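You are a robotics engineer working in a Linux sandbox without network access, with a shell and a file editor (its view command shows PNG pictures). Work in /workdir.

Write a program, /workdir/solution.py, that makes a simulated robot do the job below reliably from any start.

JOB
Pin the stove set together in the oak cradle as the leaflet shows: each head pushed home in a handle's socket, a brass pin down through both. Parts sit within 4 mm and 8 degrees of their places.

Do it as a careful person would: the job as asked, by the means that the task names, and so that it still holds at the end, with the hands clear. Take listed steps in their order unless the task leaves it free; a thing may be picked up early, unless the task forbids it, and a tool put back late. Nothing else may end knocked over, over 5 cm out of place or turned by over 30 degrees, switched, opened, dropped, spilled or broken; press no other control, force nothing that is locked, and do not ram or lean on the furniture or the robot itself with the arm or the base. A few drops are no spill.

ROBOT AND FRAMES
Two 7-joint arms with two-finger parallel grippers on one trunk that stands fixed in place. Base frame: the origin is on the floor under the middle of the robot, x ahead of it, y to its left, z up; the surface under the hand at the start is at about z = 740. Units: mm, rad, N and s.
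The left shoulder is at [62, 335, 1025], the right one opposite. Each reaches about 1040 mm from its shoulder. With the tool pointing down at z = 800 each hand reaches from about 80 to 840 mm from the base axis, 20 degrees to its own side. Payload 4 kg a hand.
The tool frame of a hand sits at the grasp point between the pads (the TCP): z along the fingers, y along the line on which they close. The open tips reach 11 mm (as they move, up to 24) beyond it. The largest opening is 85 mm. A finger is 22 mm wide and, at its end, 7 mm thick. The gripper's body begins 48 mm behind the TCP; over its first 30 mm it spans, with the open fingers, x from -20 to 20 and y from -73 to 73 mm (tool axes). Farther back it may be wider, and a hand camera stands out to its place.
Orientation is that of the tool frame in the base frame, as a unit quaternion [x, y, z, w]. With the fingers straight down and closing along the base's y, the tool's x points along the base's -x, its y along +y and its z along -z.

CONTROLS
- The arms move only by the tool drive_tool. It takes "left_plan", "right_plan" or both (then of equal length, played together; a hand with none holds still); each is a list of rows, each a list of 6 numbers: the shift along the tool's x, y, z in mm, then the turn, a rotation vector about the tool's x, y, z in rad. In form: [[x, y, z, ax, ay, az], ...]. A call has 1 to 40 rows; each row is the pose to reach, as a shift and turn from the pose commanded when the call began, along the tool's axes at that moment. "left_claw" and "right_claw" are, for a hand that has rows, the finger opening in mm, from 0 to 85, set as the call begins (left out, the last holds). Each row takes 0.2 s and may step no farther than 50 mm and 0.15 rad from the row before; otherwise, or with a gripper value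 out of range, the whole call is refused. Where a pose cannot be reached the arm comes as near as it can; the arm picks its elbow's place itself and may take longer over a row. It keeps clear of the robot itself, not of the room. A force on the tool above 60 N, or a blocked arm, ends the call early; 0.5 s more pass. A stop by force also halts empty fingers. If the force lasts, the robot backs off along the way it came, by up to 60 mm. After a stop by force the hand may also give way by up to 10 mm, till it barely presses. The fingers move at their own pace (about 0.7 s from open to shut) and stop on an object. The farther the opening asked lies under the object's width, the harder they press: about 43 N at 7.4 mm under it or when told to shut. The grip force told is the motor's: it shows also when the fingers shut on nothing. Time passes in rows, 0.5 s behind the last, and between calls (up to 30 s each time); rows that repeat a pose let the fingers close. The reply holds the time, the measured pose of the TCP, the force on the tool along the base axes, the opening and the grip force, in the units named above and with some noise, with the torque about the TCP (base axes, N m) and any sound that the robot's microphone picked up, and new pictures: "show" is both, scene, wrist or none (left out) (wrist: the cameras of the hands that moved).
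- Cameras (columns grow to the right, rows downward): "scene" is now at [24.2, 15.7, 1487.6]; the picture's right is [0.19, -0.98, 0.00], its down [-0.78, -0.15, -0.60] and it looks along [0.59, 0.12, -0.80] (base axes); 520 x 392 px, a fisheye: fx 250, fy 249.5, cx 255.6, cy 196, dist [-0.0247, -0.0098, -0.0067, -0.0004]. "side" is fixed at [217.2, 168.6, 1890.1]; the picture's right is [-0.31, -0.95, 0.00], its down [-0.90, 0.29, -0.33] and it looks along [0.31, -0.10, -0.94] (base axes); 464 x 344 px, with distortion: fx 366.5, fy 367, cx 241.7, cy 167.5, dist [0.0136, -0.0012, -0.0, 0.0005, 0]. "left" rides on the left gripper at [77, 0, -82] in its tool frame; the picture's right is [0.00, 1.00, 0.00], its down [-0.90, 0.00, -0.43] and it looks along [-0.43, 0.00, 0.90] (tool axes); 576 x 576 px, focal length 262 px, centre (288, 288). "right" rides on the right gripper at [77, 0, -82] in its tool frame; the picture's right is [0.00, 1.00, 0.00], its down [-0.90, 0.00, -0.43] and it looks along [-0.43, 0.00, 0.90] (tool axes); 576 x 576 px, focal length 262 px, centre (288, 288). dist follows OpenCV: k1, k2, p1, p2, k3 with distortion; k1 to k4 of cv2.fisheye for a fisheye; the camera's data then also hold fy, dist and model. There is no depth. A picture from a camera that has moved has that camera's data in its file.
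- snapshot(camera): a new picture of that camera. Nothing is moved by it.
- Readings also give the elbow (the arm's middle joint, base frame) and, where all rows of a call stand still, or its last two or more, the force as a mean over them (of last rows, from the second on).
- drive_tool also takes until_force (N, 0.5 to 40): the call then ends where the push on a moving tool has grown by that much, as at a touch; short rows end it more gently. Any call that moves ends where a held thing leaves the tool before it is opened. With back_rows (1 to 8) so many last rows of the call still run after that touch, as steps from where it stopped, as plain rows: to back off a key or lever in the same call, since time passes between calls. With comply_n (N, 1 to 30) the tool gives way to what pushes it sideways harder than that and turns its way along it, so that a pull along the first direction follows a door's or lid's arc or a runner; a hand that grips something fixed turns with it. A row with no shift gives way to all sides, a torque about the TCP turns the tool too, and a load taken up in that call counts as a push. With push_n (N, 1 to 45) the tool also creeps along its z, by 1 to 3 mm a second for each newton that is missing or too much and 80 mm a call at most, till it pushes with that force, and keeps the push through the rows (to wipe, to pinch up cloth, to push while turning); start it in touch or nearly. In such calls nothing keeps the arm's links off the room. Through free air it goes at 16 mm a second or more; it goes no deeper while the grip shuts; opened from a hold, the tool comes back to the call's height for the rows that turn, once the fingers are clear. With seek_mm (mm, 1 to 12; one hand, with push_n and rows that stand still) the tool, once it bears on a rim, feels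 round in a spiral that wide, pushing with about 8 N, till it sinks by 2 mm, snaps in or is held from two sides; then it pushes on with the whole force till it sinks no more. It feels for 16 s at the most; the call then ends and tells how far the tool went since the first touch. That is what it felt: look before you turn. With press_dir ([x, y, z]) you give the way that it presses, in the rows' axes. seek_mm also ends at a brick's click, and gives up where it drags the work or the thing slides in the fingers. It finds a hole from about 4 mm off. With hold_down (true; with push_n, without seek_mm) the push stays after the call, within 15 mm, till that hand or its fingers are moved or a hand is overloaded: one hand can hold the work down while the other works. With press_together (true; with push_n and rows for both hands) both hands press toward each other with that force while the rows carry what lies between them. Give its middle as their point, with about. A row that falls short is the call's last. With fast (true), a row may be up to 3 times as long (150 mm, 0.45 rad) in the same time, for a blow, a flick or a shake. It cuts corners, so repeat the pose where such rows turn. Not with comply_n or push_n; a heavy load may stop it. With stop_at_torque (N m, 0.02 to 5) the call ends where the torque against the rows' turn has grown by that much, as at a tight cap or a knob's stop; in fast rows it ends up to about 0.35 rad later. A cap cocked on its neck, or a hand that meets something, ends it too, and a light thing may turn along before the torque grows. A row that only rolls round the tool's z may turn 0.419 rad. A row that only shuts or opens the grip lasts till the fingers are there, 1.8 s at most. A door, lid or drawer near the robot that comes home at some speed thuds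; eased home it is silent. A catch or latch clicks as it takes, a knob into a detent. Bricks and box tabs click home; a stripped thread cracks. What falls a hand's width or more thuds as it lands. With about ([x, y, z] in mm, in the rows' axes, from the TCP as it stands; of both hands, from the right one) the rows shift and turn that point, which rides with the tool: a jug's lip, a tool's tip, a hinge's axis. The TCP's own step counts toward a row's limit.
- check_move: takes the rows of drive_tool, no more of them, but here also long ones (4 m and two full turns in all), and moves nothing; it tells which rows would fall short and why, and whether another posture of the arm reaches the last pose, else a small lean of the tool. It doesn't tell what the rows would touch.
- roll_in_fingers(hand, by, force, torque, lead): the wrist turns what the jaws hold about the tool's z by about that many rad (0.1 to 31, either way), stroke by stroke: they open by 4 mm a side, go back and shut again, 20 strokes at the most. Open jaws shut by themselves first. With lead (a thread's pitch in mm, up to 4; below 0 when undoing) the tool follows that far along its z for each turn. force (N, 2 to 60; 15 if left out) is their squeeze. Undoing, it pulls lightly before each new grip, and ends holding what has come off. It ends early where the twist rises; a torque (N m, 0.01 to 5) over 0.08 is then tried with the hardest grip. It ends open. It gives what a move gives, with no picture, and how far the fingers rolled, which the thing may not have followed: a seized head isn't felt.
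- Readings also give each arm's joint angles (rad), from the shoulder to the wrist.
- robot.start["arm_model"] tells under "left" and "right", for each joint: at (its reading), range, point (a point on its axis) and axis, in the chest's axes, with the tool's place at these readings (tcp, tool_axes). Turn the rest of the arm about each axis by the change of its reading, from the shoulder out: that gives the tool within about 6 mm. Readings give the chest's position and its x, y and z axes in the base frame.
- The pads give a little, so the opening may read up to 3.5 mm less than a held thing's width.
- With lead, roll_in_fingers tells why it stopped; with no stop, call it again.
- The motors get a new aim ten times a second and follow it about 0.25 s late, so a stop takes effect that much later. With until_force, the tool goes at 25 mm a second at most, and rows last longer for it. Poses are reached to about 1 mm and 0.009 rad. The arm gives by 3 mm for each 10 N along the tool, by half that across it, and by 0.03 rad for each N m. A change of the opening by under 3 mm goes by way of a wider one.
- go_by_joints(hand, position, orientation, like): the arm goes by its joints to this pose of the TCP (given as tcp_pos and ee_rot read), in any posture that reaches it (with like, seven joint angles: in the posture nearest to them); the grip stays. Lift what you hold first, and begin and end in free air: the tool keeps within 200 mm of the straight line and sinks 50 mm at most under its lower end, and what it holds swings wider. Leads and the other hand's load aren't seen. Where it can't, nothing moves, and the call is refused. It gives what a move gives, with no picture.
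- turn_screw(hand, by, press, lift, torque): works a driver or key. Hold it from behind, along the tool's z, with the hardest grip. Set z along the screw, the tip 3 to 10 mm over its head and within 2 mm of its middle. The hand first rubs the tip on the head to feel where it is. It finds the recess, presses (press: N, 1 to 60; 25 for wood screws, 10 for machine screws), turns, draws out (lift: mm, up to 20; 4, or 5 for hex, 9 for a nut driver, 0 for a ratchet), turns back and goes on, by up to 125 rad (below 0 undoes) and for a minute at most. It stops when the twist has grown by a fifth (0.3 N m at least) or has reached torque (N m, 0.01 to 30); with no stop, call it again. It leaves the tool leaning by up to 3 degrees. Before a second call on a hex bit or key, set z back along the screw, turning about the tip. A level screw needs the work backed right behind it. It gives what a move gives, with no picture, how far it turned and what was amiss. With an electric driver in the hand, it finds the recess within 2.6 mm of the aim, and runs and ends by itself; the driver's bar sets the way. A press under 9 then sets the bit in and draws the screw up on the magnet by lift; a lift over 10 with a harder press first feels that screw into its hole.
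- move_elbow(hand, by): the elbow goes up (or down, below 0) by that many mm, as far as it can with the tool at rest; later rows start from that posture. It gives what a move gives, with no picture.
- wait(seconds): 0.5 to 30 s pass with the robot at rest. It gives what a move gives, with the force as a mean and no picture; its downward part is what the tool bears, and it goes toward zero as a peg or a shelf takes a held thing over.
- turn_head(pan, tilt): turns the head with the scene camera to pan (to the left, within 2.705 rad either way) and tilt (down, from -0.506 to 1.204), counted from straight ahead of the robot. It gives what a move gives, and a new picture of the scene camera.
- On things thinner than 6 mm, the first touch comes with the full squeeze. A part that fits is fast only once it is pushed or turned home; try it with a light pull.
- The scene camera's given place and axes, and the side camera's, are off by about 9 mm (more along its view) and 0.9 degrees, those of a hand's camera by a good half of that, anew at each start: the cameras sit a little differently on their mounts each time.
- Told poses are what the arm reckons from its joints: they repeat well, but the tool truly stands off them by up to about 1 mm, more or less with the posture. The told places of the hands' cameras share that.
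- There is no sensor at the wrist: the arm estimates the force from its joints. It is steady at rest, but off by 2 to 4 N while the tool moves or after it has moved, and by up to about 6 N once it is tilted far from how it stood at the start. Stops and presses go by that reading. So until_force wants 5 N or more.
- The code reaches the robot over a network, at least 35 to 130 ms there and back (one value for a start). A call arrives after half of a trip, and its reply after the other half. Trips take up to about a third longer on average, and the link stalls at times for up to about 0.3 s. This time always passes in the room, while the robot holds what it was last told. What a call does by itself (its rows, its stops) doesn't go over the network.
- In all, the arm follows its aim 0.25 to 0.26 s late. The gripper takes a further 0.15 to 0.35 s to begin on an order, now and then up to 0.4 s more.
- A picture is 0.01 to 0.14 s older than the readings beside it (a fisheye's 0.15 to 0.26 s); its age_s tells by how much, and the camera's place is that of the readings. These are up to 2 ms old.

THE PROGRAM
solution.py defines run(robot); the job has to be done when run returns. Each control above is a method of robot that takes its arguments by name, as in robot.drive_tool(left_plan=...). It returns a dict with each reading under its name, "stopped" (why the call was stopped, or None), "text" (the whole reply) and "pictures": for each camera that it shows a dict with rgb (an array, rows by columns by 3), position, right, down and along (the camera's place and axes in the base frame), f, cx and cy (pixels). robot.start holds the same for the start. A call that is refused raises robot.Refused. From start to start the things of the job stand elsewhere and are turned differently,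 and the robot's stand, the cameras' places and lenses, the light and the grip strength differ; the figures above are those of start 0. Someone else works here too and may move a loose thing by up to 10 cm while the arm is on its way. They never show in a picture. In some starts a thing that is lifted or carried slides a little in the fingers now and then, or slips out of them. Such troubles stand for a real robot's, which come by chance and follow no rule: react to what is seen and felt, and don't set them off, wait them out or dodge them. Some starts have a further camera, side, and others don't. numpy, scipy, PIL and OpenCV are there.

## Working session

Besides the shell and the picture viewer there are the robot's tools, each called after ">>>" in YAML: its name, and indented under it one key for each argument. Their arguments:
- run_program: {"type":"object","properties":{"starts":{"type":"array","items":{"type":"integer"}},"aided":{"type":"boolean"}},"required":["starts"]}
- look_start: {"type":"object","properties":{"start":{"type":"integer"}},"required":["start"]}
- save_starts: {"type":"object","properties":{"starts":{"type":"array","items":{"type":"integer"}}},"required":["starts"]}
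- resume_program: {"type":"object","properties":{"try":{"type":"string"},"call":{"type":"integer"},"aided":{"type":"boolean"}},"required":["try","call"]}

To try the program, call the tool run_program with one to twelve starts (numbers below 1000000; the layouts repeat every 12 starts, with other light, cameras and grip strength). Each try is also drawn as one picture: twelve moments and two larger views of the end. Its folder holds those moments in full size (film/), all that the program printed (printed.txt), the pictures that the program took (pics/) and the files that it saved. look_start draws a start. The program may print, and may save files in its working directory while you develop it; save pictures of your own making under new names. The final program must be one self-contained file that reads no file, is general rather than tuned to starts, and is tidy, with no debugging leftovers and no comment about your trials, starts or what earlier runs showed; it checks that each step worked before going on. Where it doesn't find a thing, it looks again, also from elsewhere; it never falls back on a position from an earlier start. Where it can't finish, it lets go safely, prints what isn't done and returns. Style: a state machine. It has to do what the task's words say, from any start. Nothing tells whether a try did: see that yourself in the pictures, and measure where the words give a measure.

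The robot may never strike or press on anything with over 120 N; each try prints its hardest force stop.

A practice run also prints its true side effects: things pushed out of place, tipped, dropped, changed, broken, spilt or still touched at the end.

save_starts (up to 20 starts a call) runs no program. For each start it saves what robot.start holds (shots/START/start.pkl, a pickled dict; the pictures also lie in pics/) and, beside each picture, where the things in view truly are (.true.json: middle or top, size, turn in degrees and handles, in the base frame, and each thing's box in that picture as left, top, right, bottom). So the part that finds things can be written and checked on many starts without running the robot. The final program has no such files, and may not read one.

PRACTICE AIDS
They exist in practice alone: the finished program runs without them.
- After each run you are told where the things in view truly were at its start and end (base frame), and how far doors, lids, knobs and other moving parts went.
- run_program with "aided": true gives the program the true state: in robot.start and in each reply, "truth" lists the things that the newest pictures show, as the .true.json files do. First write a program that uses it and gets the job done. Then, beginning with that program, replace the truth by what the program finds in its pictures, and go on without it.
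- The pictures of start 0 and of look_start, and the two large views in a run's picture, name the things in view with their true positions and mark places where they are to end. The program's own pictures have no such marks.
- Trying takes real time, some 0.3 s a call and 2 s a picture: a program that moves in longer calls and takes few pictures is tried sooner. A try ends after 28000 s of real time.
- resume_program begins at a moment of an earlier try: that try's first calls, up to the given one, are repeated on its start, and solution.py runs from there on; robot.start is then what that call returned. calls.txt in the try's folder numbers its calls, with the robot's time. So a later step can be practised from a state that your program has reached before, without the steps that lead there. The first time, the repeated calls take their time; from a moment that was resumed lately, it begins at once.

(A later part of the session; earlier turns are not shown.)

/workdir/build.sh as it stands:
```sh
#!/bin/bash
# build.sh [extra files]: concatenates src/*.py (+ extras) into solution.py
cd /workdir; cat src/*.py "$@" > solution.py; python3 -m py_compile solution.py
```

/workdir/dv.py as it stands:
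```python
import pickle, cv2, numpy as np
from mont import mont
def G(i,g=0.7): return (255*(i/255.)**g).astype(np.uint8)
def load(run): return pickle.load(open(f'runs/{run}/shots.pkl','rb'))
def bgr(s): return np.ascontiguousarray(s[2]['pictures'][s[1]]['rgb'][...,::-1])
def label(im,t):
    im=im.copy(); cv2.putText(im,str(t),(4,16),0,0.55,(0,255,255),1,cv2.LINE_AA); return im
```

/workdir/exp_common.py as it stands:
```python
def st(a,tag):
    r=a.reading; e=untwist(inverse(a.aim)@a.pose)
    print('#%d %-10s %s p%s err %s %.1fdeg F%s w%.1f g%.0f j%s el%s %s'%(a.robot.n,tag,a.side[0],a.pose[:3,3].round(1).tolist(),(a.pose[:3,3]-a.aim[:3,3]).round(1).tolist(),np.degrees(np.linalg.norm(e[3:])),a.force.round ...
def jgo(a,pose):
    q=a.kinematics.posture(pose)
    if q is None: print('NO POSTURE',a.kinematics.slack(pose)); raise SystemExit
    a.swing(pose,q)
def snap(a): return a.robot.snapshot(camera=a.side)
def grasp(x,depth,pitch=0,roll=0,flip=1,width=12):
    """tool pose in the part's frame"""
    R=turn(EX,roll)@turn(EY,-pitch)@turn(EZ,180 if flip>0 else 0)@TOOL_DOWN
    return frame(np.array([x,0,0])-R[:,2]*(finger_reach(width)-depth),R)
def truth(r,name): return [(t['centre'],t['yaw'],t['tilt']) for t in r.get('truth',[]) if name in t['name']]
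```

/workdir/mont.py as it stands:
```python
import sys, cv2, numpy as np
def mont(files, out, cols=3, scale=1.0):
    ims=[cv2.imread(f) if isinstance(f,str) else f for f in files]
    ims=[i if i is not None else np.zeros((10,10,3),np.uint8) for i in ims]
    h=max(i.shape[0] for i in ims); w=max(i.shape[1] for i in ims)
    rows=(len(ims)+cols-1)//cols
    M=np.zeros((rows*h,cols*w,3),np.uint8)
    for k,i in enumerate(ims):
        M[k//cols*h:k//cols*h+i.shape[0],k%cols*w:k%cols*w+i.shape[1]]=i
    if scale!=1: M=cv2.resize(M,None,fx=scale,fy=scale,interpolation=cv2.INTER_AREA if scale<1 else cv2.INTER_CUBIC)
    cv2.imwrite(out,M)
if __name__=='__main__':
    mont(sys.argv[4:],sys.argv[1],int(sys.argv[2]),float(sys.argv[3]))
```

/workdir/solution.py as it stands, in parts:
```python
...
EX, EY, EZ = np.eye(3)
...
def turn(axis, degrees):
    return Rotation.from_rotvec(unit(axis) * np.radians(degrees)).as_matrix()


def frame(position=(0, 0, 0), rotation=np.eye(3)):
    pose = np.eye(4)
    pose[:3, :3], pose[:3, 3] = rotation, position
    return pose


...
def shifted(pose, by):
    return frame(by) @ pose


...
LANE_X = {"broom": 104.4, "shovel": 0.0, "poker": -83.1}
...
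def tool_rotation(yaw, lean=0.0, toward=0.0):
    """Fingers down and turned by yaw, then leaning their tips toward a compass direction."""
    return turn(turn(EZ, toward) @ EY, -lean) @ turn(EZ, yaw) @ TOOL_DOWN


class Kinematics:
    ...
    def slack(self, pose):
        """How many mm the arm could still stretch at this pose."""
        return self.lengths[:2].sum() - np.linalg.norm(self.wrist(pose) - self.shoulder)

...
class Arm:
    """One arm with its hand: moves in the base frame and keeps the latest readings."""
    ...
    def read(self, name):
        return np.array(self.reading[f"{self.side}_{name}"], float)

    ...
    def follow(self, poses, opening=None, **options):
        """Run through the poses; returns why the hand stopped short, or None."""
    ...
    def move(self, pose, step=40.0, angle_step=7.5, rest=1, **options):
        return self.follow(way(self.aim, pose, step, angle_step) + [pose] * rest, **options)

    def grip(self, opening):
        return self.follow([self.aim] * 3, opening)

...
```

View /workdir/v/a.png

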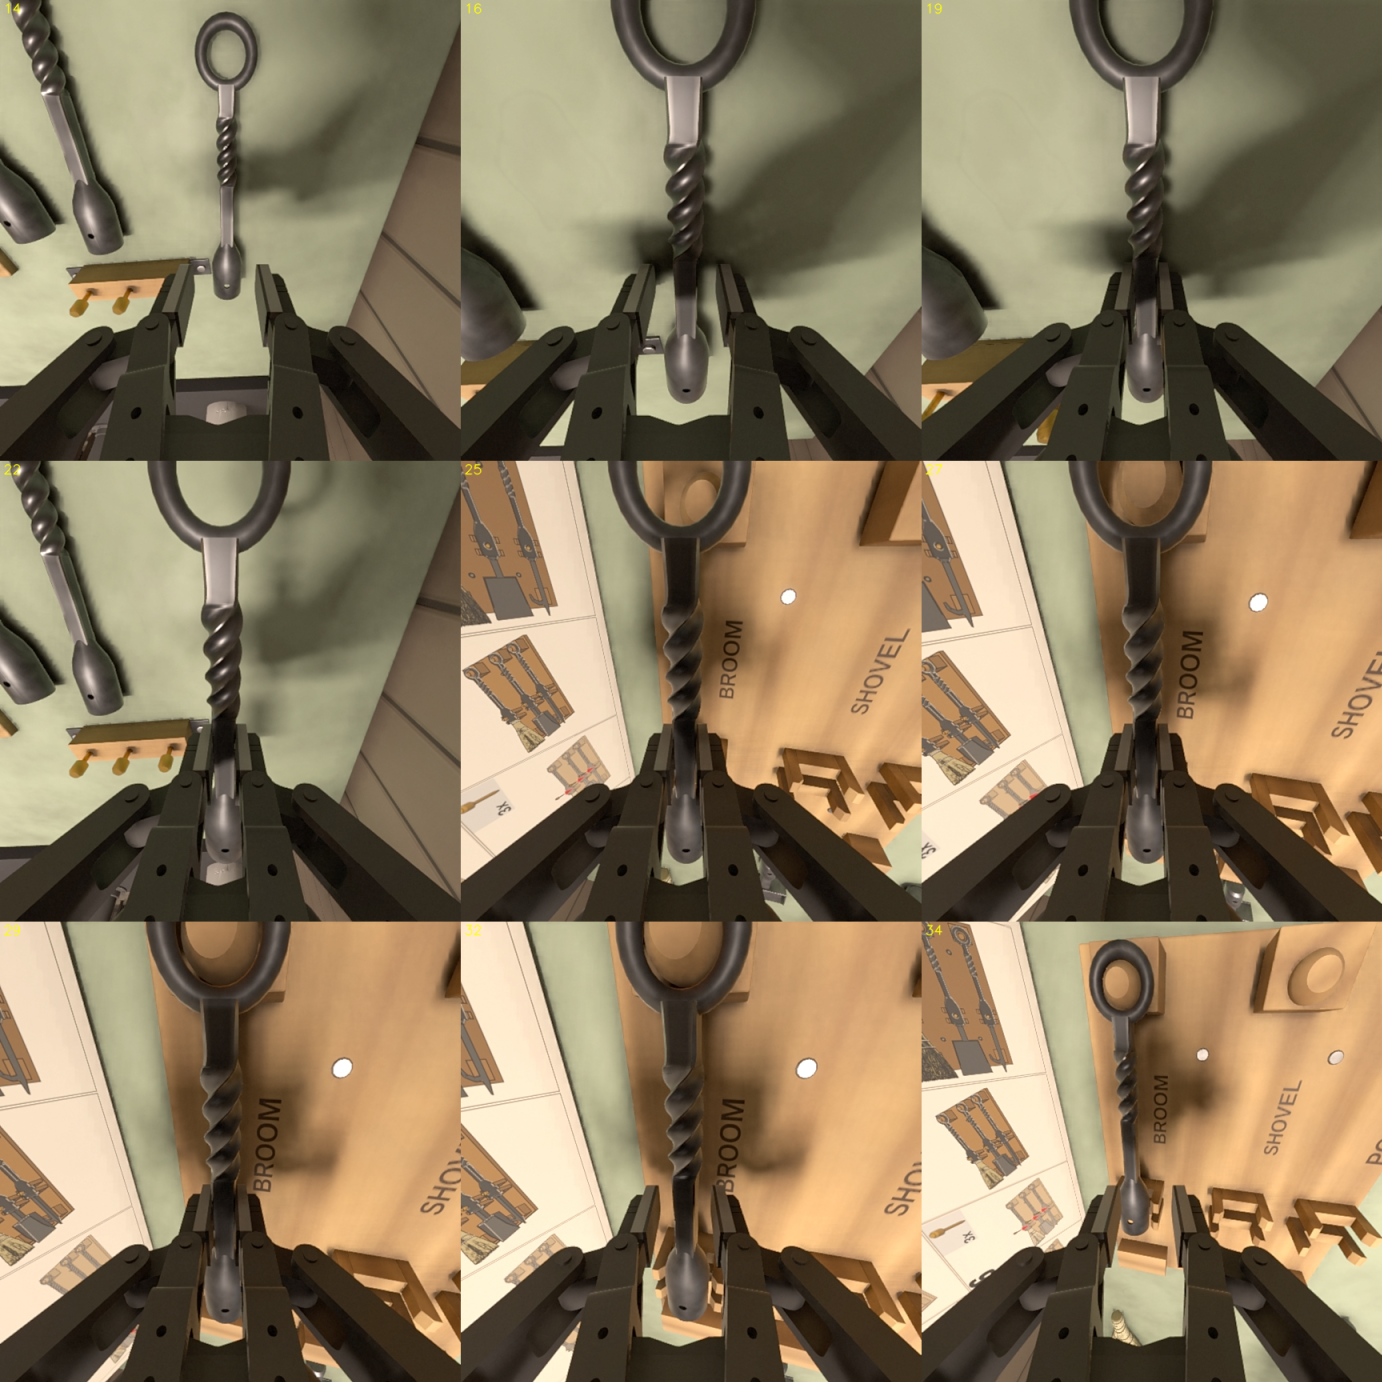

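```bash
cd /workdir && python3 - <<'E'
import json
p=json.load(open('parts.json'))
def sh(d,ind=0):
    for k,v in d.items():
        if isinstance(v,dict): print(k,{a:round(b,1) for a,b in v.items() if a[0] not in 'LR' or not a[1:].isdigit()})
        elif not(k[0] in 'LR' and k[1:].isdigit()): print(k,v)
sh(p)
E
tail -3 runs/004_start0/calls.txt; cat shots/0/pics/000_scene.true.json | head -c 900
```

```text
handle {'X': 509.5, 'Y': -374.1, 'yaw': 174.8, 'roll': 1.3, 'Z': 757.8, 'pitch': -3.6, 'r': 15.6, 'b': 5.7, 'm': 20.4, 'c0': -18.3, 'c1': -28.2, 'r1': 13.6, 'c2': -43.1, 'r2': 7.1, 't0': -107.0, 't1': -157.0, 'e': -176.0, 'tr': 7.8, 'g': -190.2, 'gr': 16.5, 'gw': 4.0, 'h': 2.8, 'ri': 13.4}
poker {'X': 444.7, 'Y': 303.6, 'yaw': -72.0, 'roll': -0.3, 'Z': 753.5, 'pitch': -3.6, 'm': 18.2, 'rm': 9.5, 'mc': 15.3, 'r': 12.1, 'c0': -21.4, 'c1': -28.9, 'r1': 6.9, 'h': 3.2, 'b': 5.5, 't0': -141.6, 't1': -170.0, 'tw': 1.8, 'k0': -133.5, 'l0': 5.0, 'k1': -133.5, 'l1': 15.4, 'k2': -128.7, 'l2': 24.5, 'k3': -121.2, 'l3': 30.0, 'k4': -109.6, 'l4': 32.2, 'w0': 3.5, 'w1': 3.7, 'w2': 3.0, 'w3': 3.0, 'w4': 1.3}
shovel {'X': 634.4, 'Y': 303.5, 'yaw': -85.8, 'roll': -0.2, 'Z': 752.3, 'pitch': 0.1, 'm': 18.3, 'rm': 9.4, 'mc': 15.5, 'r': 11.9, 'c0': -21.2, 'c1': -28.6, 'r1': 7.6, 'h': 3.0, 'b': 6.5, 'bz': 6.5, 'p0': -67.1, 'p1': -166.7, 'pm': -129.1, 'w0': 33.4, 'w1': 42.1, 'z0': -11.5, 'z1': 9.7, 'zm': 2.6, 'z2': -10.5}
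broom {'X': 806.0, 'Y': 462.0, 'yaw': -86.9, 'roll': 0.4, 'Z': 752.5, 'pitch': -0.1, 'm': 17.1, 'rm': 11.2, 'mc': 14.9, 'r': 12.0, 'w0': 14.4, 'h0': 12.4, 'w1': 20.1, 'h1': 12.0, 'w2': 26.8, 'h2': 10.4, 'w3': 37.4, 'h3': 10.4, 'w4': 48.6, 'h4': 9.8, 'e': -172.8, 'h': 3.1, 'b0': 11.6, 'b1': -13.4, 'b2': -29.4, 'bw': 2.2}
66 95.2 s snapshot
67 96.3 s drive_tool
68 96.4 s snapshot
{"time_s": 0.0, "things": [{"name": "socket handle", "centre": [696.0, -196.0, 751.0], "size": [231.0, 39.0, 31.0], "yaw": 2.0, "tilt": 3, "foot_top_z": [729.0, 774.0], "box": [330, 163, 343, 208]}, {"name": "poker head", "centre": [433.0, 380.0, 749.0], "size": [190.0, 49.0, 24.0], "yaw": -72.0, "tilt": 3, "foot_top_z": [732.0, 766.0], "box": [150, 211, 200, 224]}, {"name": "brass pin", "centre": [512.0, -226.0, 770.0], "size": [13.0, 13.0, 53.0], "yaw": -90.0, "tilt": 0, "foot_top_z": [744.0, 797.0]}, {"name": "socket handle", "centre": [677.0, -272.0, 751.0], "size": [231.0, 39.0, 31.0], "yaw": -6.0, "tilt": 3, "foot_top_z": [729.0, 774.0], "box": [350, 170, 360, 214]}, {"name": "shovel head", "centre": [629.0, 377.0, 752.0], "size": [185.0, 84.0, 24.0], "yaw": -86.0, "tilt": 0, "foot_top_z": [740.0, 764.0], "box": [168, 166, 215, 184]}, {"name": "brass pin", "centre": [512.0, -269.0,
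```

```bash
cd /workdir && cat > dev_tail.py <<'E'


# ---- development logging
import pickle as _pk
class Logged:
    def __init__(s,r):
        s._r=r; s.start=r.start; s.log=[]; s.n=0
        if 'arm_model' not in s.start: print('no arm model in start', list(s.start)[:30])
    def __getattr__(s,k):
        f=getattr(s._r,k)
        if k=='Refused' or not callable(f): return f
        def call(**a):
            s.n+=1; r=f(**a); s.log.append((s.n,k,a,r)); return r
        return call
E
sed -i "s|r\['stopped'\] or ''),r\['text'\].split('head pan')\[-1\].split('\\\\n')\[1:\] or '')|(r['stopped'] or '')[:90]),[l[:150] for l in r['text'].split('head pan')[-1].split('\\\\n')[1:] if not l.startswith('stopped')] or '')|" exp_common.py && sed -n 3p exp_common.py | tail -c 220
cat > e2.py <<'E'
def exp(robot):
    L,R=Arm(robot,'left'),Arm(robot,'right'); C=frame((638.1,88.9,740))
    jgo(R,frame((450,-250,950),tool_rotation(180))); st(R,'park')
    for lane,(x,y,z,yaw,pt),gx,roll,w,depth in (('broom',(806,462,752.3,-86.9,0),-40,12,24,4),('shovel',(634.4,303.5,752.2,-85.8,0),-48,0,13,6),('poker',(444.7,303.6,753.4,-72,-3.5),-55,0,11,5)):
        P=frame((x,y,z),turn(EZ,yaw)@turn(EY,pt))
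        g=grasp(gx,depth,0,roll,1,w); T=P@g
        jgo(L,shifted(T,(0,0,80))); L.grip(w+16); st(L,'hover'); snap(L)
        L.move(T,step=15); st(L,'down'); snap(L)
        L.grip(0); st(L,'shut'); snap(L)
        L.move(shifted(T,(0,0,90)),step=20); st(L,'lift'); snap(L)
        seat=C@frame((LANE_X[lane],0,46),turn(EZ,-90)); D=seat@g
        L.move(shifted(D,(0,48,50)),step=30); st(L,'over %.0f'%L.kinematics.slack(L.aim)); snap(L)
        L.move(shifted(D,(0,48,0.5)),step=10,rest=3); st(L,'lower'); snap(L)
        L.move(shifted(D,(0,-4,0.5)),step=3,until_force=10); st(L,'home %s'%D[:3,3].round(1)); snap(L)
        L.follow([L.aim]*3); st(L,'still')
        L.grip(w+16); st(L,'open'); snap(L)
        L.move(shifted(L.aim,(-20,0,70))); st(L,'away'); print(truth(snap(L),lane))
    jgo(L,frame((450,380,950),tool_rotation(90))); st(L,'park')
E
./build.sh dev_tail.py exp_common.py e2.py && python3 - <<'E'
exec(open('/workdir/solution.py').read())
P=frame((0,0,0),turn(EZ,-87)); print((P@grasp(-40,4,0,12,1,24)).round(2))
E
```

```text
),a.read('joint angles').round(1).tolist(),a.read('elbow').round().astype(int).tolist(),(r['stopped'] or '')[:90]),[l[:150] for l in r['text'].split('head pan')[-1].split('\n')[1:] if not l.startswith('stopped')] or '')
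[[ 5.000e-02 -9.800e-01  2.100e-01 -5.460e+00]
 [-1.000e+00 -5.000e-02  1.000e-02  3.977e+01]
 [-0.000e+00 -2.100e-01 -9.800e-01  1.585e+01]
 [ 0.000e+00  0.000e+00  0.000e+00  1.000e+00]]
```

>>> resume_program:
  try: "004_start0"
  call: 68
  aided: true

```text
start 0: the program crashed; ended at 96 s after 0 calls; force stops 0; side effects: none; picture: runs/005_start0/film.png
truly, at the start (base frame, mm): socket handle middle [696.0, -196.0, 751.0], turned 2.0 degrees; poker head middle [433.0, 380.0, 749.0], turned -72.0 degrees; brass pin middle [512.0, -226.0, 770.0], turned -90.0 degrees; socket handle middle [677.0, -272.0, 751.0], turned -6.0 degrees; shovel head middle [629.0, 377.0, 752.0], turned -86.0 degrees; brass pin middle [512.0, -269.0, 771.0], turned -90.0 degrees; socket handle middle [604.0, -382.0, 751.0], turned -5.0 degrees; stove broom head middle [802.0, 537.0, 752.0], turned -87.0 degrees; brass pin middle [513.0, -314.0, 771.0], turned -90.0 degrees
truly, at the end (base frame, mm): socket handle middle [555.0, -6.0, 786.0], turned -90.0 degrees; poker head middle [433.0, 380.0, 749.0], turned -72.0 degrees; brass pin middle [512.0, -226.0, 770.0], turned -90.0 degrees; socket handle middle [638.0, -6.0, 786.0], turned -90.0 degrees; shovel head middle [629.0, 377.0, 752.0], turned -86.0 degrees; brass pin middle [512.0, -269.0, 771.0], turned -90.0 degrees; socket handle middle [743.0, -5.0, 786.0], turned -90.0 degrees; stove broom head middle [802.0, 537.0, 752.0], turned -87.0 degrees; brass pin middle [513.0, -314.0, 771.0], turned -90.0 degrees; stove set leaflet middle [929.0, 60.0, 873.0], turned -90.0 degrees
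Traceback (most recent call last):
KeyError: 'run'
```

```bash
cd /workdir && grep -n "def run" *.py; cat >> exp_common.py <<'E'
def run(robot):
    robot=Logged(robot)
    if 'arm_model' not in robot.start or 'left_tcp_pos' not in robot.start:
        s0=_pk.load(open('/workdir/shots/0/start.pkl','rb')); robot.start={**robot.wait(seconds=0.5),'arm_model':s0['arm_model']}
    try: exp(robot)
    finally: _pk.dump(robot.log,open('log.pkl','wb'))
E
./build.sh dev_tail.py exp_common.py e2.py
```

```text
e1.py:1:def run(robot):
```

>>> resume_program:
  try: "004_start0"
  call: 68
  aided: true

```text
start 0: the program ran to its end; ended at 176 s after 62 calls; force stops 0; side effects: none; picture: runs/006_start0/film.png
truly, at the start (base frame, mm): socket handle middle [696.0, -196.0, 751.0], turned 2.0 degrees; poker head middle [433.0, 380.0, 749.0], turned -72.0 degrees; brass pin middle [512.0, -226.0, 770.0], turned -90.0 degrees; socket handle middle [677.0, -272.0, 751.0], turned -6.0 degrees; shovel head middle [629.0, 377.0, 752.0], turned -86.0 degrees; brass pin middle [512.0, -269.0, 771.0], turned -90.0 degrees; socket handle middle [604.0, -382.0, 751.0], turned -5.0 degrees; stove broom head middle [802.0, 537.0, 752.0], turned -87.0 degrees; brass pin middle [513.0, -314.0, 771.0], turned -90.0 degrees
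truly, at the end (base frame, mm): socket handle middle [555.0, -6.0, 786.0], turned -90.0 degrees; poker head middle [567.0, 209.0, 785.0], turned -90.0 degrees; brass pin middle [512.0, -226.0, 770.0], turned -90.0 degrees; socket handle middle [638.0, -6.0, 786.0], turned -90.0 degrees; shovel head middle [639.0, 208.0, 787.0], turned -90.0 degrees; brass pin middle [512.0, -269.0, 771.0], turned -90.0 degrees; socket handle middle [743.0, -5.0, 786.0], turned -90.0 degrees; stove broom head middle [797.0, 540.0, 752.0], turned -87.0 degrees; brass pin middle [513.0, -314.0, 771.0], turned -90.0 degrees
.0, 1.2, 0.0, 1.0, 1.3] el[383, 249, 1282] stopped in row 6 (left hand): the force on the tool changed by as much as was asked; the c 
#37 still      l p[639.4, 178.0, 804.6] err [0.3, 0.0, 0.0] 0.0deg F[-0.8, -1.6, -3.3] w14.1 g43 j[0.3, 0.9, -0.0, 1.2, 0.0, 1.0, 1.3] el[383, 250, 1282]  
#38 open       l p[639.4, 178.0, 804.6] err [0.3, 0.0, 0.0] 0.0deg F[-1.4, -1.6, -1.6] w29.4 g0 j[0.3, 0.9, -0.0, 1.2, 0.0, 1.0, 1.3] el[383, 250, 1282]  
#40 away       l p[619.0, 177.4, 875.2] err [-0.1, -0.6, 0.6] 0.1deg F[0.9, 0.5, -1.4] w29.4 g0 j[0.3, 0.8, -0.0, 1.2, 0.0, 1.1, 1.3] el[348, 258, 1323]  
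[([639.0, 208.0, 787.0], -90.0, 15)]
#43 hover      l p[427.8, 356.8, 846.3] err [0.4, 0.1, 0.5] 0.0deg F[0.2, -1.8, 0.2] w26.9 g0 j[-0.1, 0.4, -0.0, 2.1, -0.1, 0.6, 1.4] el[234, 361, 1407]  
#45 down       l p[426.9, 356.4, 765.7] err [-0.5, -0.3, -0.1] 0.1deg F[2.0, 0.0, 0.5] w26.9 g0 j[-0.2, 0.6, -0.0, 2.1, -0.1, 0.4, 1.5] el[302, 375, 1366]  
#47 shut       l p[427.9, 356.7, 765.7] err [0.5, -0.0, -0.1] 0.1deg F[1.8, 0.2, -0.1] w12.2 g42 j[-0.2, 0.6, -0.0, 2.1, -0.1, 0.4, 1.5] el[303, 375, 1366]  
#49 lift       l p[427.8, 356.6, 855.8] err [0.4, -0.1, -0.0] 0.1deg F[0.5, 0.2, -4.9] w12.2 g43 j[-0.2, 0.4, -0.0, 2.1, -0.1, 0.7, 1.4] el[226, 363, 1410]  
#51 over 203   l p[554.9, 191.8, 851.5] err [-0.1, -0.1, -0.3] 0.3deg F[0.1, -0.3, -3.7] w12.2 g43 j[0.2, 0.7, -0.1, 1.5, 0.1, 0.9, 1.3] el[319, 277, 1352]  
#53 lower      l p[554.5, 191.8, 804.0] err [-0.5, -0.1, 1.7] 0.2deg F[-1.6, 0.5, 2.7] w12.2 g43 j[0.2, 0.8, -0.1, 1.6, 0.1, 0.8, 1.2] el[342, 271, 1331]  
#55 home [555.  143.9 801.8] l p[555.6, 186.6, 804.1] err [0.0, 0.0, 0.0] 0.0deg F[-0.2, -2.1, 0.3] w12.2 g43 j[0.2, 0.8, -0.1, 1.6, 0.1, 0.8, 1.2] el[343, 268, 1330] stopped in row 5 (left hand): the force on the tool changed by as much as was asked; the c 
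#57 still      l p[555.6, 187.0, 804.0] err [0.0, 0.4, -0.1] 0.0deg F[0.3, -2.6, 0.4] w12.2 g42 j[0.2, 0.8, -0.1, 1.6, 0.1, 0.8, 1.2] el[343, 268, 1330]  
#58 open       l p[555.5, 186.7, 804.0] err [-0.1, 0.1, -0.1] 0.0deg F[-0.7, -0.2, -0.6] w27.2 g0 j[0.2, 0.8, -0.1, 1.6, 0.1, 0.8, 1.2] el[343, 268, 1330]  
#60 away       l p[534.8, 187.2, 872.5] err [-0.8, 0.6, -1.6] 0.1deg F[-0.9, -0.6, 0.0] w27.2 g0 j[0.2, 0.6, -0.1, 1.6, 0.1, 0.9, 1.2] el[298, 279, 1368]  
[([567.0, 209.0, 785.0], -90.0, 0)]
#62 park       l p[449.5, 380.1, 950.2] err [-0.5, 0.1, 0.2] 0.1deg F[-1.3, -2.0, -0.8] w27.2 g0 j[-0.1, 0.3, -0.0, 1.8, 0.0, 1.0, 1.7] el[185, 352, 1426]
```

```bash
cd /workdir && cut -c1-170 runs/006_start0/printed.txt | head -24; ls runs/006_start0/pics/*.png | xargs -n1 basename | tr '\n' ' '
cat >> dv.py <<'E'
def log(run): return pickle.load(open(f'runs/{run}/log.pkl','rb'))
def snaps(run): return {n:(a['camera'],r['pictures'][a['camera']],r) for n,k,a,r in log(run) if k=='snapshot'}
def sheet(run,ns,out='v/a.png',cols=3,scale=0.8):
    s=snaps(run); mont([label(G(np.ascontiguousarray(s[n][1]['rgb'][...,::-1])),n) for n in ns],out,cols,scale)
E
python3 -c "
from dv import *
s=snaps('006_start0'); print(list(s)); k=list(s); sheet('006_start0',k[:3]+k[12:15]+k[21:24])"
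```

```text
#1 park       r p[450.2, -250.1, 949.9] err [0.2, -0.1, -0.1] 0.3deg F[-1.8, 1.7, 1.6] w30.1 g0 j[0.2, 0.3, 0.0, 1.8, -0.0, 1.0, -0.2] el[190, -306, 1424]  
#3 hover      l p[800.2, 501.4, 847.8] err [-0.3, -0.4, -0.3] 0.3deg F[-0.6, -0.5, 0.4] w40.3 g0 j[-0.2, 1.2, 0.0, 0.6, -0.1, 1.2, 1.8] el[432, 427, 1196]  
#5 down       l p[800.9, 501.4, 767.9] err [0.4, -0.4, -0.2] 0.3deg F[0.8, -0.8, 0.2] w40.3 g0 j[-0.2, 1.2, 0.0, 0.7, -0.1, 1.1, 1.8] el[444, 430, 1166]  
#7 shut       l p[800.9, 501.4, 768.0] err [0.4, -0.4, -0.1] 0.3deg F[1.0, -0.4, -0.2] w29.1 g43 j[-0.2, 1.2, 0.0, 0.7, -0.1, 1.1, 1.8] el[443, 430, 1166]  
#9 lift       l p[800.6, 502.1, 858.4] err [0.0, 0.0, 0.0] 0.0deg F[-0.5, -2.4, -1.5] w0.0 g32 j[-0.2, 1.2, 0.0, 0.5, -0.0, 1.3, 1.8] el[432, 429, 1194] stopped in row 8 
#11 over 88    l p[739.0, 177.1, 851.8] err [-0.1, 0.2, -0.0] 0.1deg F[-0.4, -1.2, 0.7] w0.0 g32 j[0.3, 0.9, 0.1, 1.0, 0.0, 1.0, 1.3] el[391, 246, 1271]  
#13 lower      l p[738.8, 176.6, 802.2] err [-0.3, -0.3, -0.1] 0.1deg F[0.6, -1.3, 0.7] w0.0 g32 j[0.3, 1.0, 0.0, 1.1, 0.0, 0.9, 1.3] el[404, 243, 1251]  
#15 home [739.1 128.9 801.8] l p[739.2, 125.2, 802.3] err [0.1, 0.3, -0.0] 0.1deg F[-0.7, -1.3, -1.6] w0.0 g32 j[0.3, 1.0, 0.1, 1.0, 0.0, 0.9, 1.2] el[403, 213, 1238]  
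#17 still      l p[739.3, 125.2, 802.5] err [0.2, 0.3, 0.2] 0.1deg F[-0.6, -1.1, -1.1] w0.0 g32 j[0.3, 1.0, 0.1, 1.0, 0.0, 0.9, 1.2] el[403, 213, 1238]  
#18 open       l p[739.3, 125.3, 802.5] err [0.2, 0.4, 0.2] 0.1deg F[-0.7, -1.1, -1.1] w40.0 g0 j[0.3, 1.0, 0.1, 1.0, 0.0, 0.9, 1.2] el[403, 213, 1238]  
#20 away       l p[718.8, 124.9, 872.2] err [-0.3, 0.0, -0.1] 0.1deg F[2.3, 0.8, -1.4] w40.0 g0 j[0.4, 0.9, 0.1, 1.0, 0.0, 1.0, 1.2] el[374, 220, 1282]  
[([797.0, 540.0, 752.0], -87.0, 0)]
#23 hover      l p[631.0, 351.4, 846.7] err [0.1, 0.0, -0.2] 0.1deg F[-0.5, -1.2, -1.7] w28.8 g0 j[-0.0, 0.8, -0.0, 1.3, 0.0, 1.0, 1.5] el[361, 348, 1318]  
#25 down       l p[630.7, 351.2, 767.1] err [-0.2, -0.2, 0.1] 0.1deg F[0.2, -1.3, 1.3] w28.8 g0 j[-0.0, 0.9, 0.0, 1.4, -0.0, 0.9, 1.5] el[392, 347, 1282]  
#27 shut       l p[630.9, 351.2, 767.3] err [0.0, -0.2, 0.3] 0.2deg F[1.4, -0.4, 2.1] w14.1 g43 j[-0.0, 0.9, 0.0, 1.4, -0.0, 0.9, 1.5] el[392, 347, 1283]  
#29 lift       l p[630.7, 352.0, 856.9] err [-0.2, 0.6, -0.1] 0.2deg F[1.3, -1.7, -4.7] w14.1 g43 j[-0.0, 0.8, -0.0, 1.3, 0.0, 1.0, 1.5] el[357, 348, 1322]  
#31 over 124   l p[637.9, 184.9, 850.2] err [-0.2, 0.0, -0.5] 0.3deg F[0.3, -2.8, -3.1] w14.1 g43 j[0.2, 0.9, -0.0, 1.2, 0.0, 1.1, 1.3] el[369, 260, 1302]  
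#33 lower      l p[638.9, 184.6, 804.9] err [0.8, -0.3, 3.6] 0.4deg F[0.5, -0.7, 3.5] w14.1 g43 j[0.2, 0.9, -0.0, 1.2, 0.0, 1.0, 1.3] el[383, 255, 1283]  
#35 home [638.1 136.9 800.8] l p[639.1, 178.0, 804.6] err [0.0, 0.0, 0.0] 0.0deg F[-0.8, -1.9, -3.2] w14.1 g43 j[0.3, 0.9, -0.0, 1.2, 0.0, 1.0, 1.3] el[383, 249, 1282] st
#37 still      l p[639.4, 178.0, 804.6] err [0.3, 0.0, 0.0] 0.0deg F[-0.8, -1.6, -3.3] w14.1 g43 j[0.3, 0.9, -0.0, 1.2, 0.0, 1.0, 1.3] el[383, 250, 1282]  
#38 open       l p[639.4, 178.0, 804.6] err [0.3, 0.0, 0.0] 0.0deg F[-1.4, -1.6, -1.6] w29.4 g0 j[0.3, 0.9, -0.0, 1.2, 0.0, 1.0, 1.3] el[383, 250, 1282]  
#40 away       l p[619.0, 177.4, 875.2] err [-0.1, -0.6, 0.6] 0.1deg F[0.9, 0.5, -1.4] w29.4 g0 j[0.3, 0.8, -0.0, 1.2, 0.0, 1.1, 1.3] el[348, 258, 1323]  
[([639.0, 208.0, 787.0], -90.0, 15)]
#43 hover      l p[427.8, 356.8, 846.3] err [0.4, 0.1, 0.5] 0.0deg F[0.2, -1.8, 0.2] w26.9 g0 j[-0.1, 0.4, -0.0, 2.1, -0.1, 0.6, 1.4] el[234, 361, 1407]  
084_right.png 090_left.png 092_left.png 094_left.png 097_left.png 099_left.png 102_left.png 104_left.png 108_left.png 110_left.png 113_left.png 116_left.png 118_left.png 120_left.png 122_left.png 125_left.png 127_left.png 130_left.png 132_left.png 136_left.png 138_left.png 140_left.png 143_left.png 145_left.png 147_left.png 149_left.png 153_left.png 155_left.png [4, 6, 8, 10, 12, 14, 16, 19, 21, 24, 26, 28, 30, 32, 34, 36, 39, 41, 44, 46, 48, 50, 52, 54, 56, 59, 61]
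```

View /workdir/v/a.png

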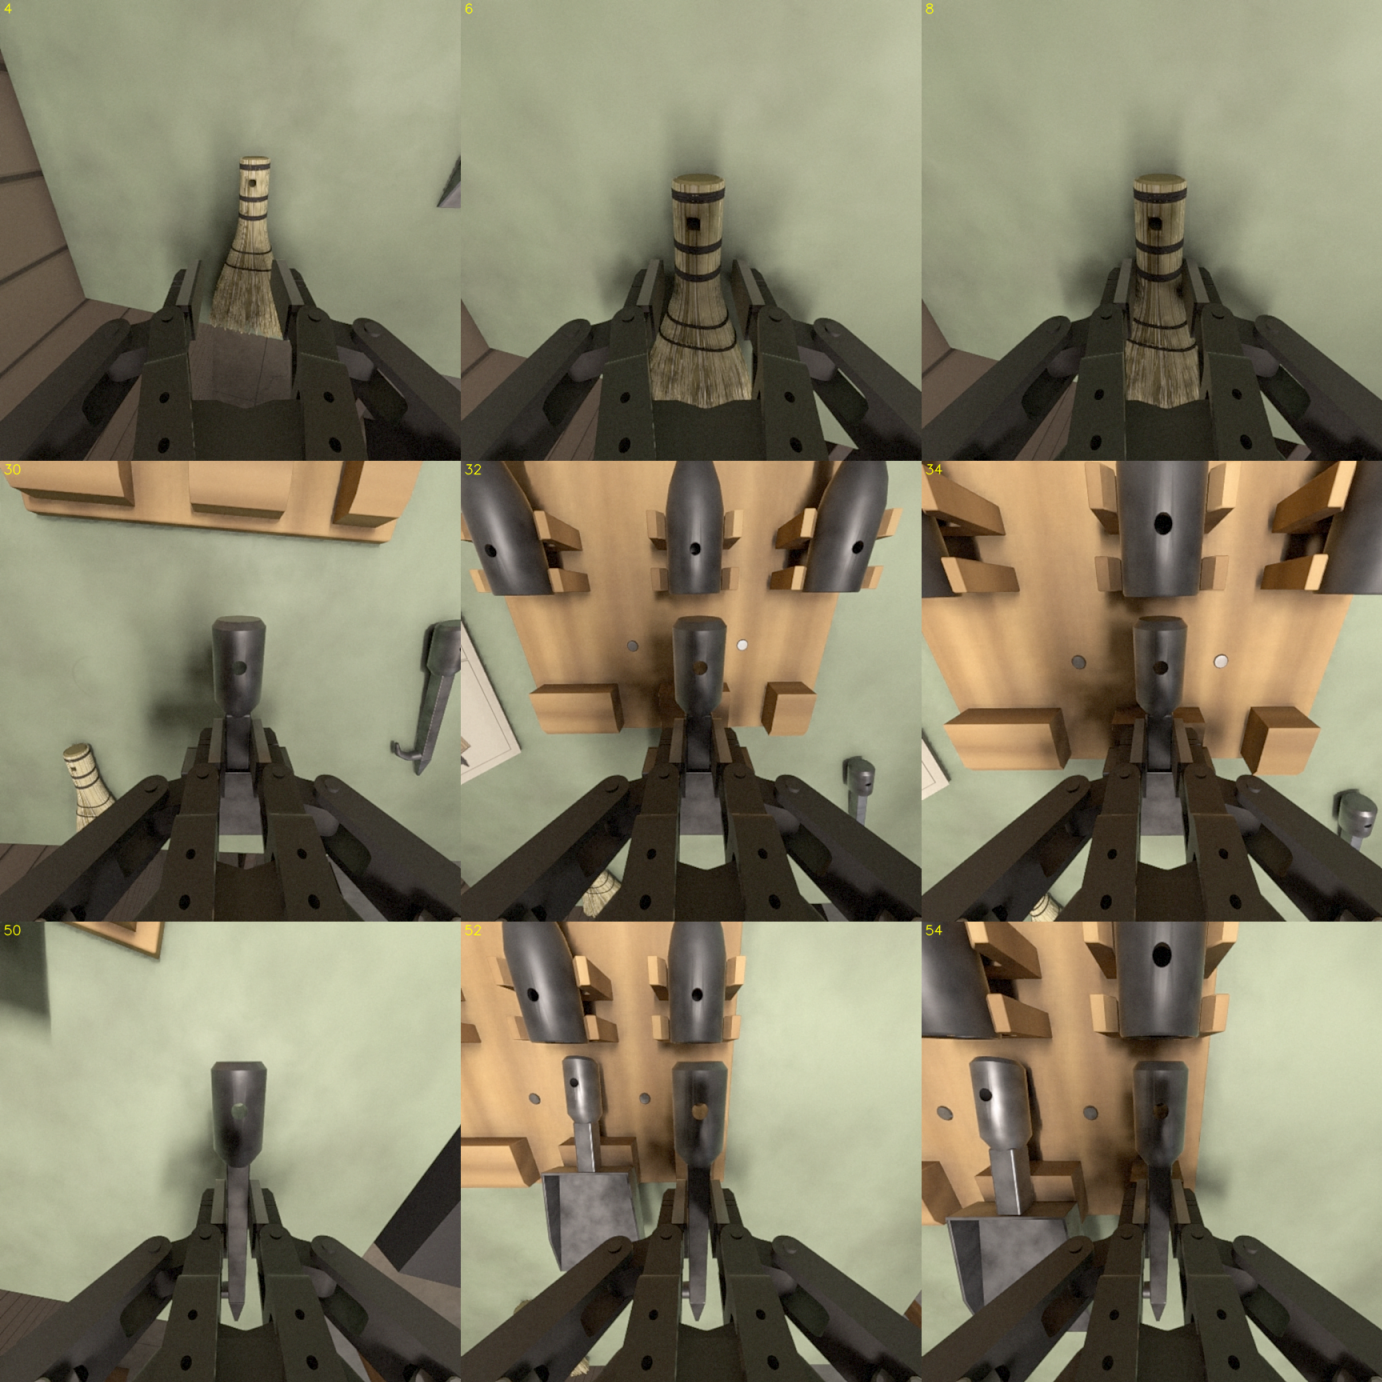

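```bash
cd /workdir && python3 - <<'E'
from dv import *
l=log('006_start0')
print([r['stopped'] for n,k,a,r in l if n==9])
s=snaps('006_start0'); s4=snaps('004_start0')
sh=load('003_start0')
p=s[12][1]; print({k:v for k,v in p.items() if k!='rgb'})
ims=[s[12][1]['rgb'],s[30][1]['rgb'],s[24][1]['rgb'],s[4][1]['rgb'],sh[1][2]['pictures'][sh[1][1]]['rgb']]
out=[]
for i in ims:
    i=G(np.ascontiguousarray(i[300:,:,::-1]),0.45).copy()
    for x in range(0,576,50): cv2.line(i,(x,0),(x,276),(255,0,0) if x%100==0 else (120,60,0),1)
    for y in range(0,276,50): cv2.line(i,(0,y),(576,y),(255,0,0) if y%100==0 else (120,60,0),1)
    out.append(i)
mont(out,'v/a.png',2,1.2)
E
```

```text
['stopped in row 8 (left hand): the held thing left the tool; the commanded pose is now the measured one']
{'position': array([721.7,  99.6, 931.8]), 'right': array([-9.779e-01, -8.000e-04, -2.090e-01]), 'down': array([-0.0907,  0.9024,  0.4212]), 'along': array([ 0.1883,  0.4309, -0.8825]), 'f': 262.2, 'cx': 288.0, 'cy': 288.0, 'age_s': 0.042}
```

View /workdir/v/a.png

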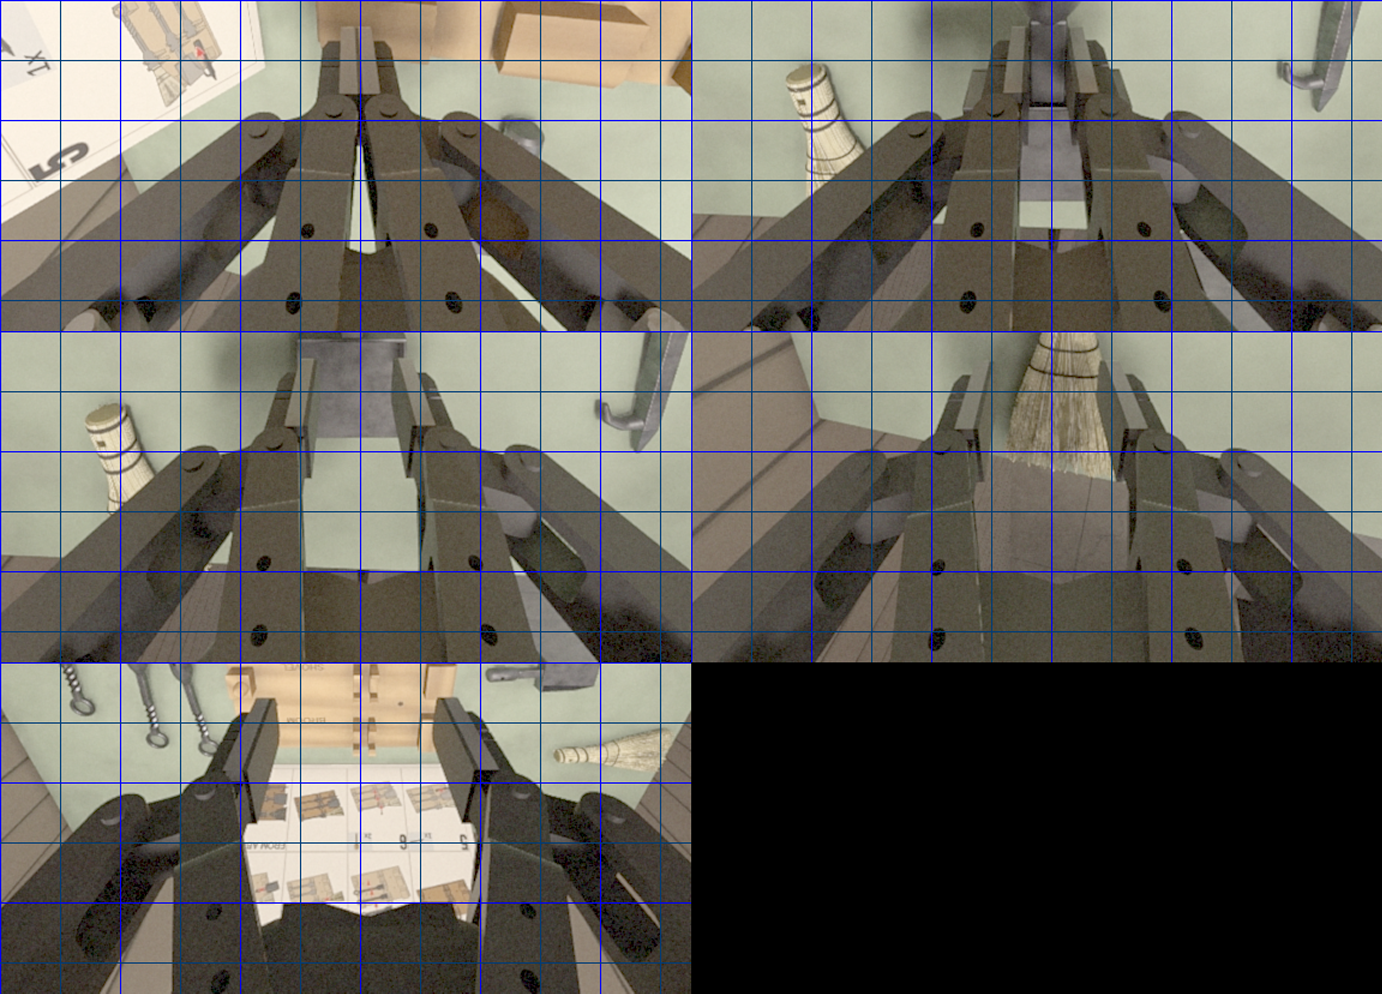

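```bash
cd /workdir && cat > lay.py <<'E'
import json,glob,numpy as np
def things(s):
    out={}
    for f in sorted(glob.glob(f'shots/{s}/pics/000_*.true.json')):
        for t in json.load(open(f))['things']: out[(t['name'],tuple(t['centre']))]=t
    return list(out.values())
SHIFT={3:(50,0),7:(50,-100),10:(50,0),2:(0,50),4:(0,50),6:(0,50),8:(0,50),11:(0,-50)}
if __name__=='__main__':
  for s in range(12):
    row=[]
    for n in ('broom','shovel','poker'):
        for t in things(s):
            if n in t['name']:
                y=np.radians(t['yaw']); g=np.array(t['centre'][:2])+np.array([np.cos(y),np.sin(y)])*(42 if n=='broom' else 27)
                d=g-(60,330); D=np.hypot(*d); l=next(l for l in range(70) if np.hypot(D-309.5*np.sin(np.radians(l)),770+309.5*np.cos(np.radians(l))-1025)<=722)
                rel=(t['yaw']-np.degrees(np.arctan2(d[1],d[0]))+180)%360-180
                row.append('%s(%d,%d) rel%4d lean%2d'%(n[:2],*t['centre'][:2],rel,l))
    print(s,' | '.join(row),[t['centre'][:2] for t in things(s) if 'leaf' in t['name']])
E
python3 lay.py
```

```text
0 br(802,537) rel -99 lean 8 | sh(629,377) rel -88 lean 0 | po(433,380) rel -75 lean 0 []
1 br(881,406) rel 129 lean15 | sh(626,387) rel -96 lean 0 | po(522,345) rel -84 lean 0 []
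2 br(803,520) rel -98 lean 8 | sh(644,421) rel -75 lean 0 | po(471,400) rel-112 lean 0 []
3 br(856,516) rel -22 lean26 | sh(446,220) rel  67 lean 0 | po(673,318) rel-116 lean 0 []
4 br(754,537) rel -27 lean 8 | sh(368,223) rel 101 lean 0 | po(481,338) rel -78 lean 0 []
5 br(752,362) rel  86 lean 0 | sh(389,444) rel-108 lean 0 | po(506,417) rel -88 lean 0 []
6 br(825,481) rel -27 lean19 | sh(625,476) rel-101 lean 0 | po(454,379) rel -95 lean 0 [[929.0, 110.0]]
7 br(931,372) rel  32 lean37 | sh(440,123) rel  34 lean 0 | po(678,232) rel -48 lean 0 []
8 br(859,493) rel 139 lean12 | sh(631,465) rel-102 lean 0 | po(410,448) rel-129 lean 0 []
9 br(883,424) rel -70 lean23 | sh(673,272) rel  -1 lean 0 | po(494,437) rel -87 lean 0 []
10 br(920,502) rel  22 lean39 | sh(709,450) rel-107 lean 0 | po(536,326) rel -64 lean 0 []
11 br(793,387) rel  97 lean 2 | sh(657,378) rel -92 lean 0 | po(516,356) rel -90 lean 0 []
```

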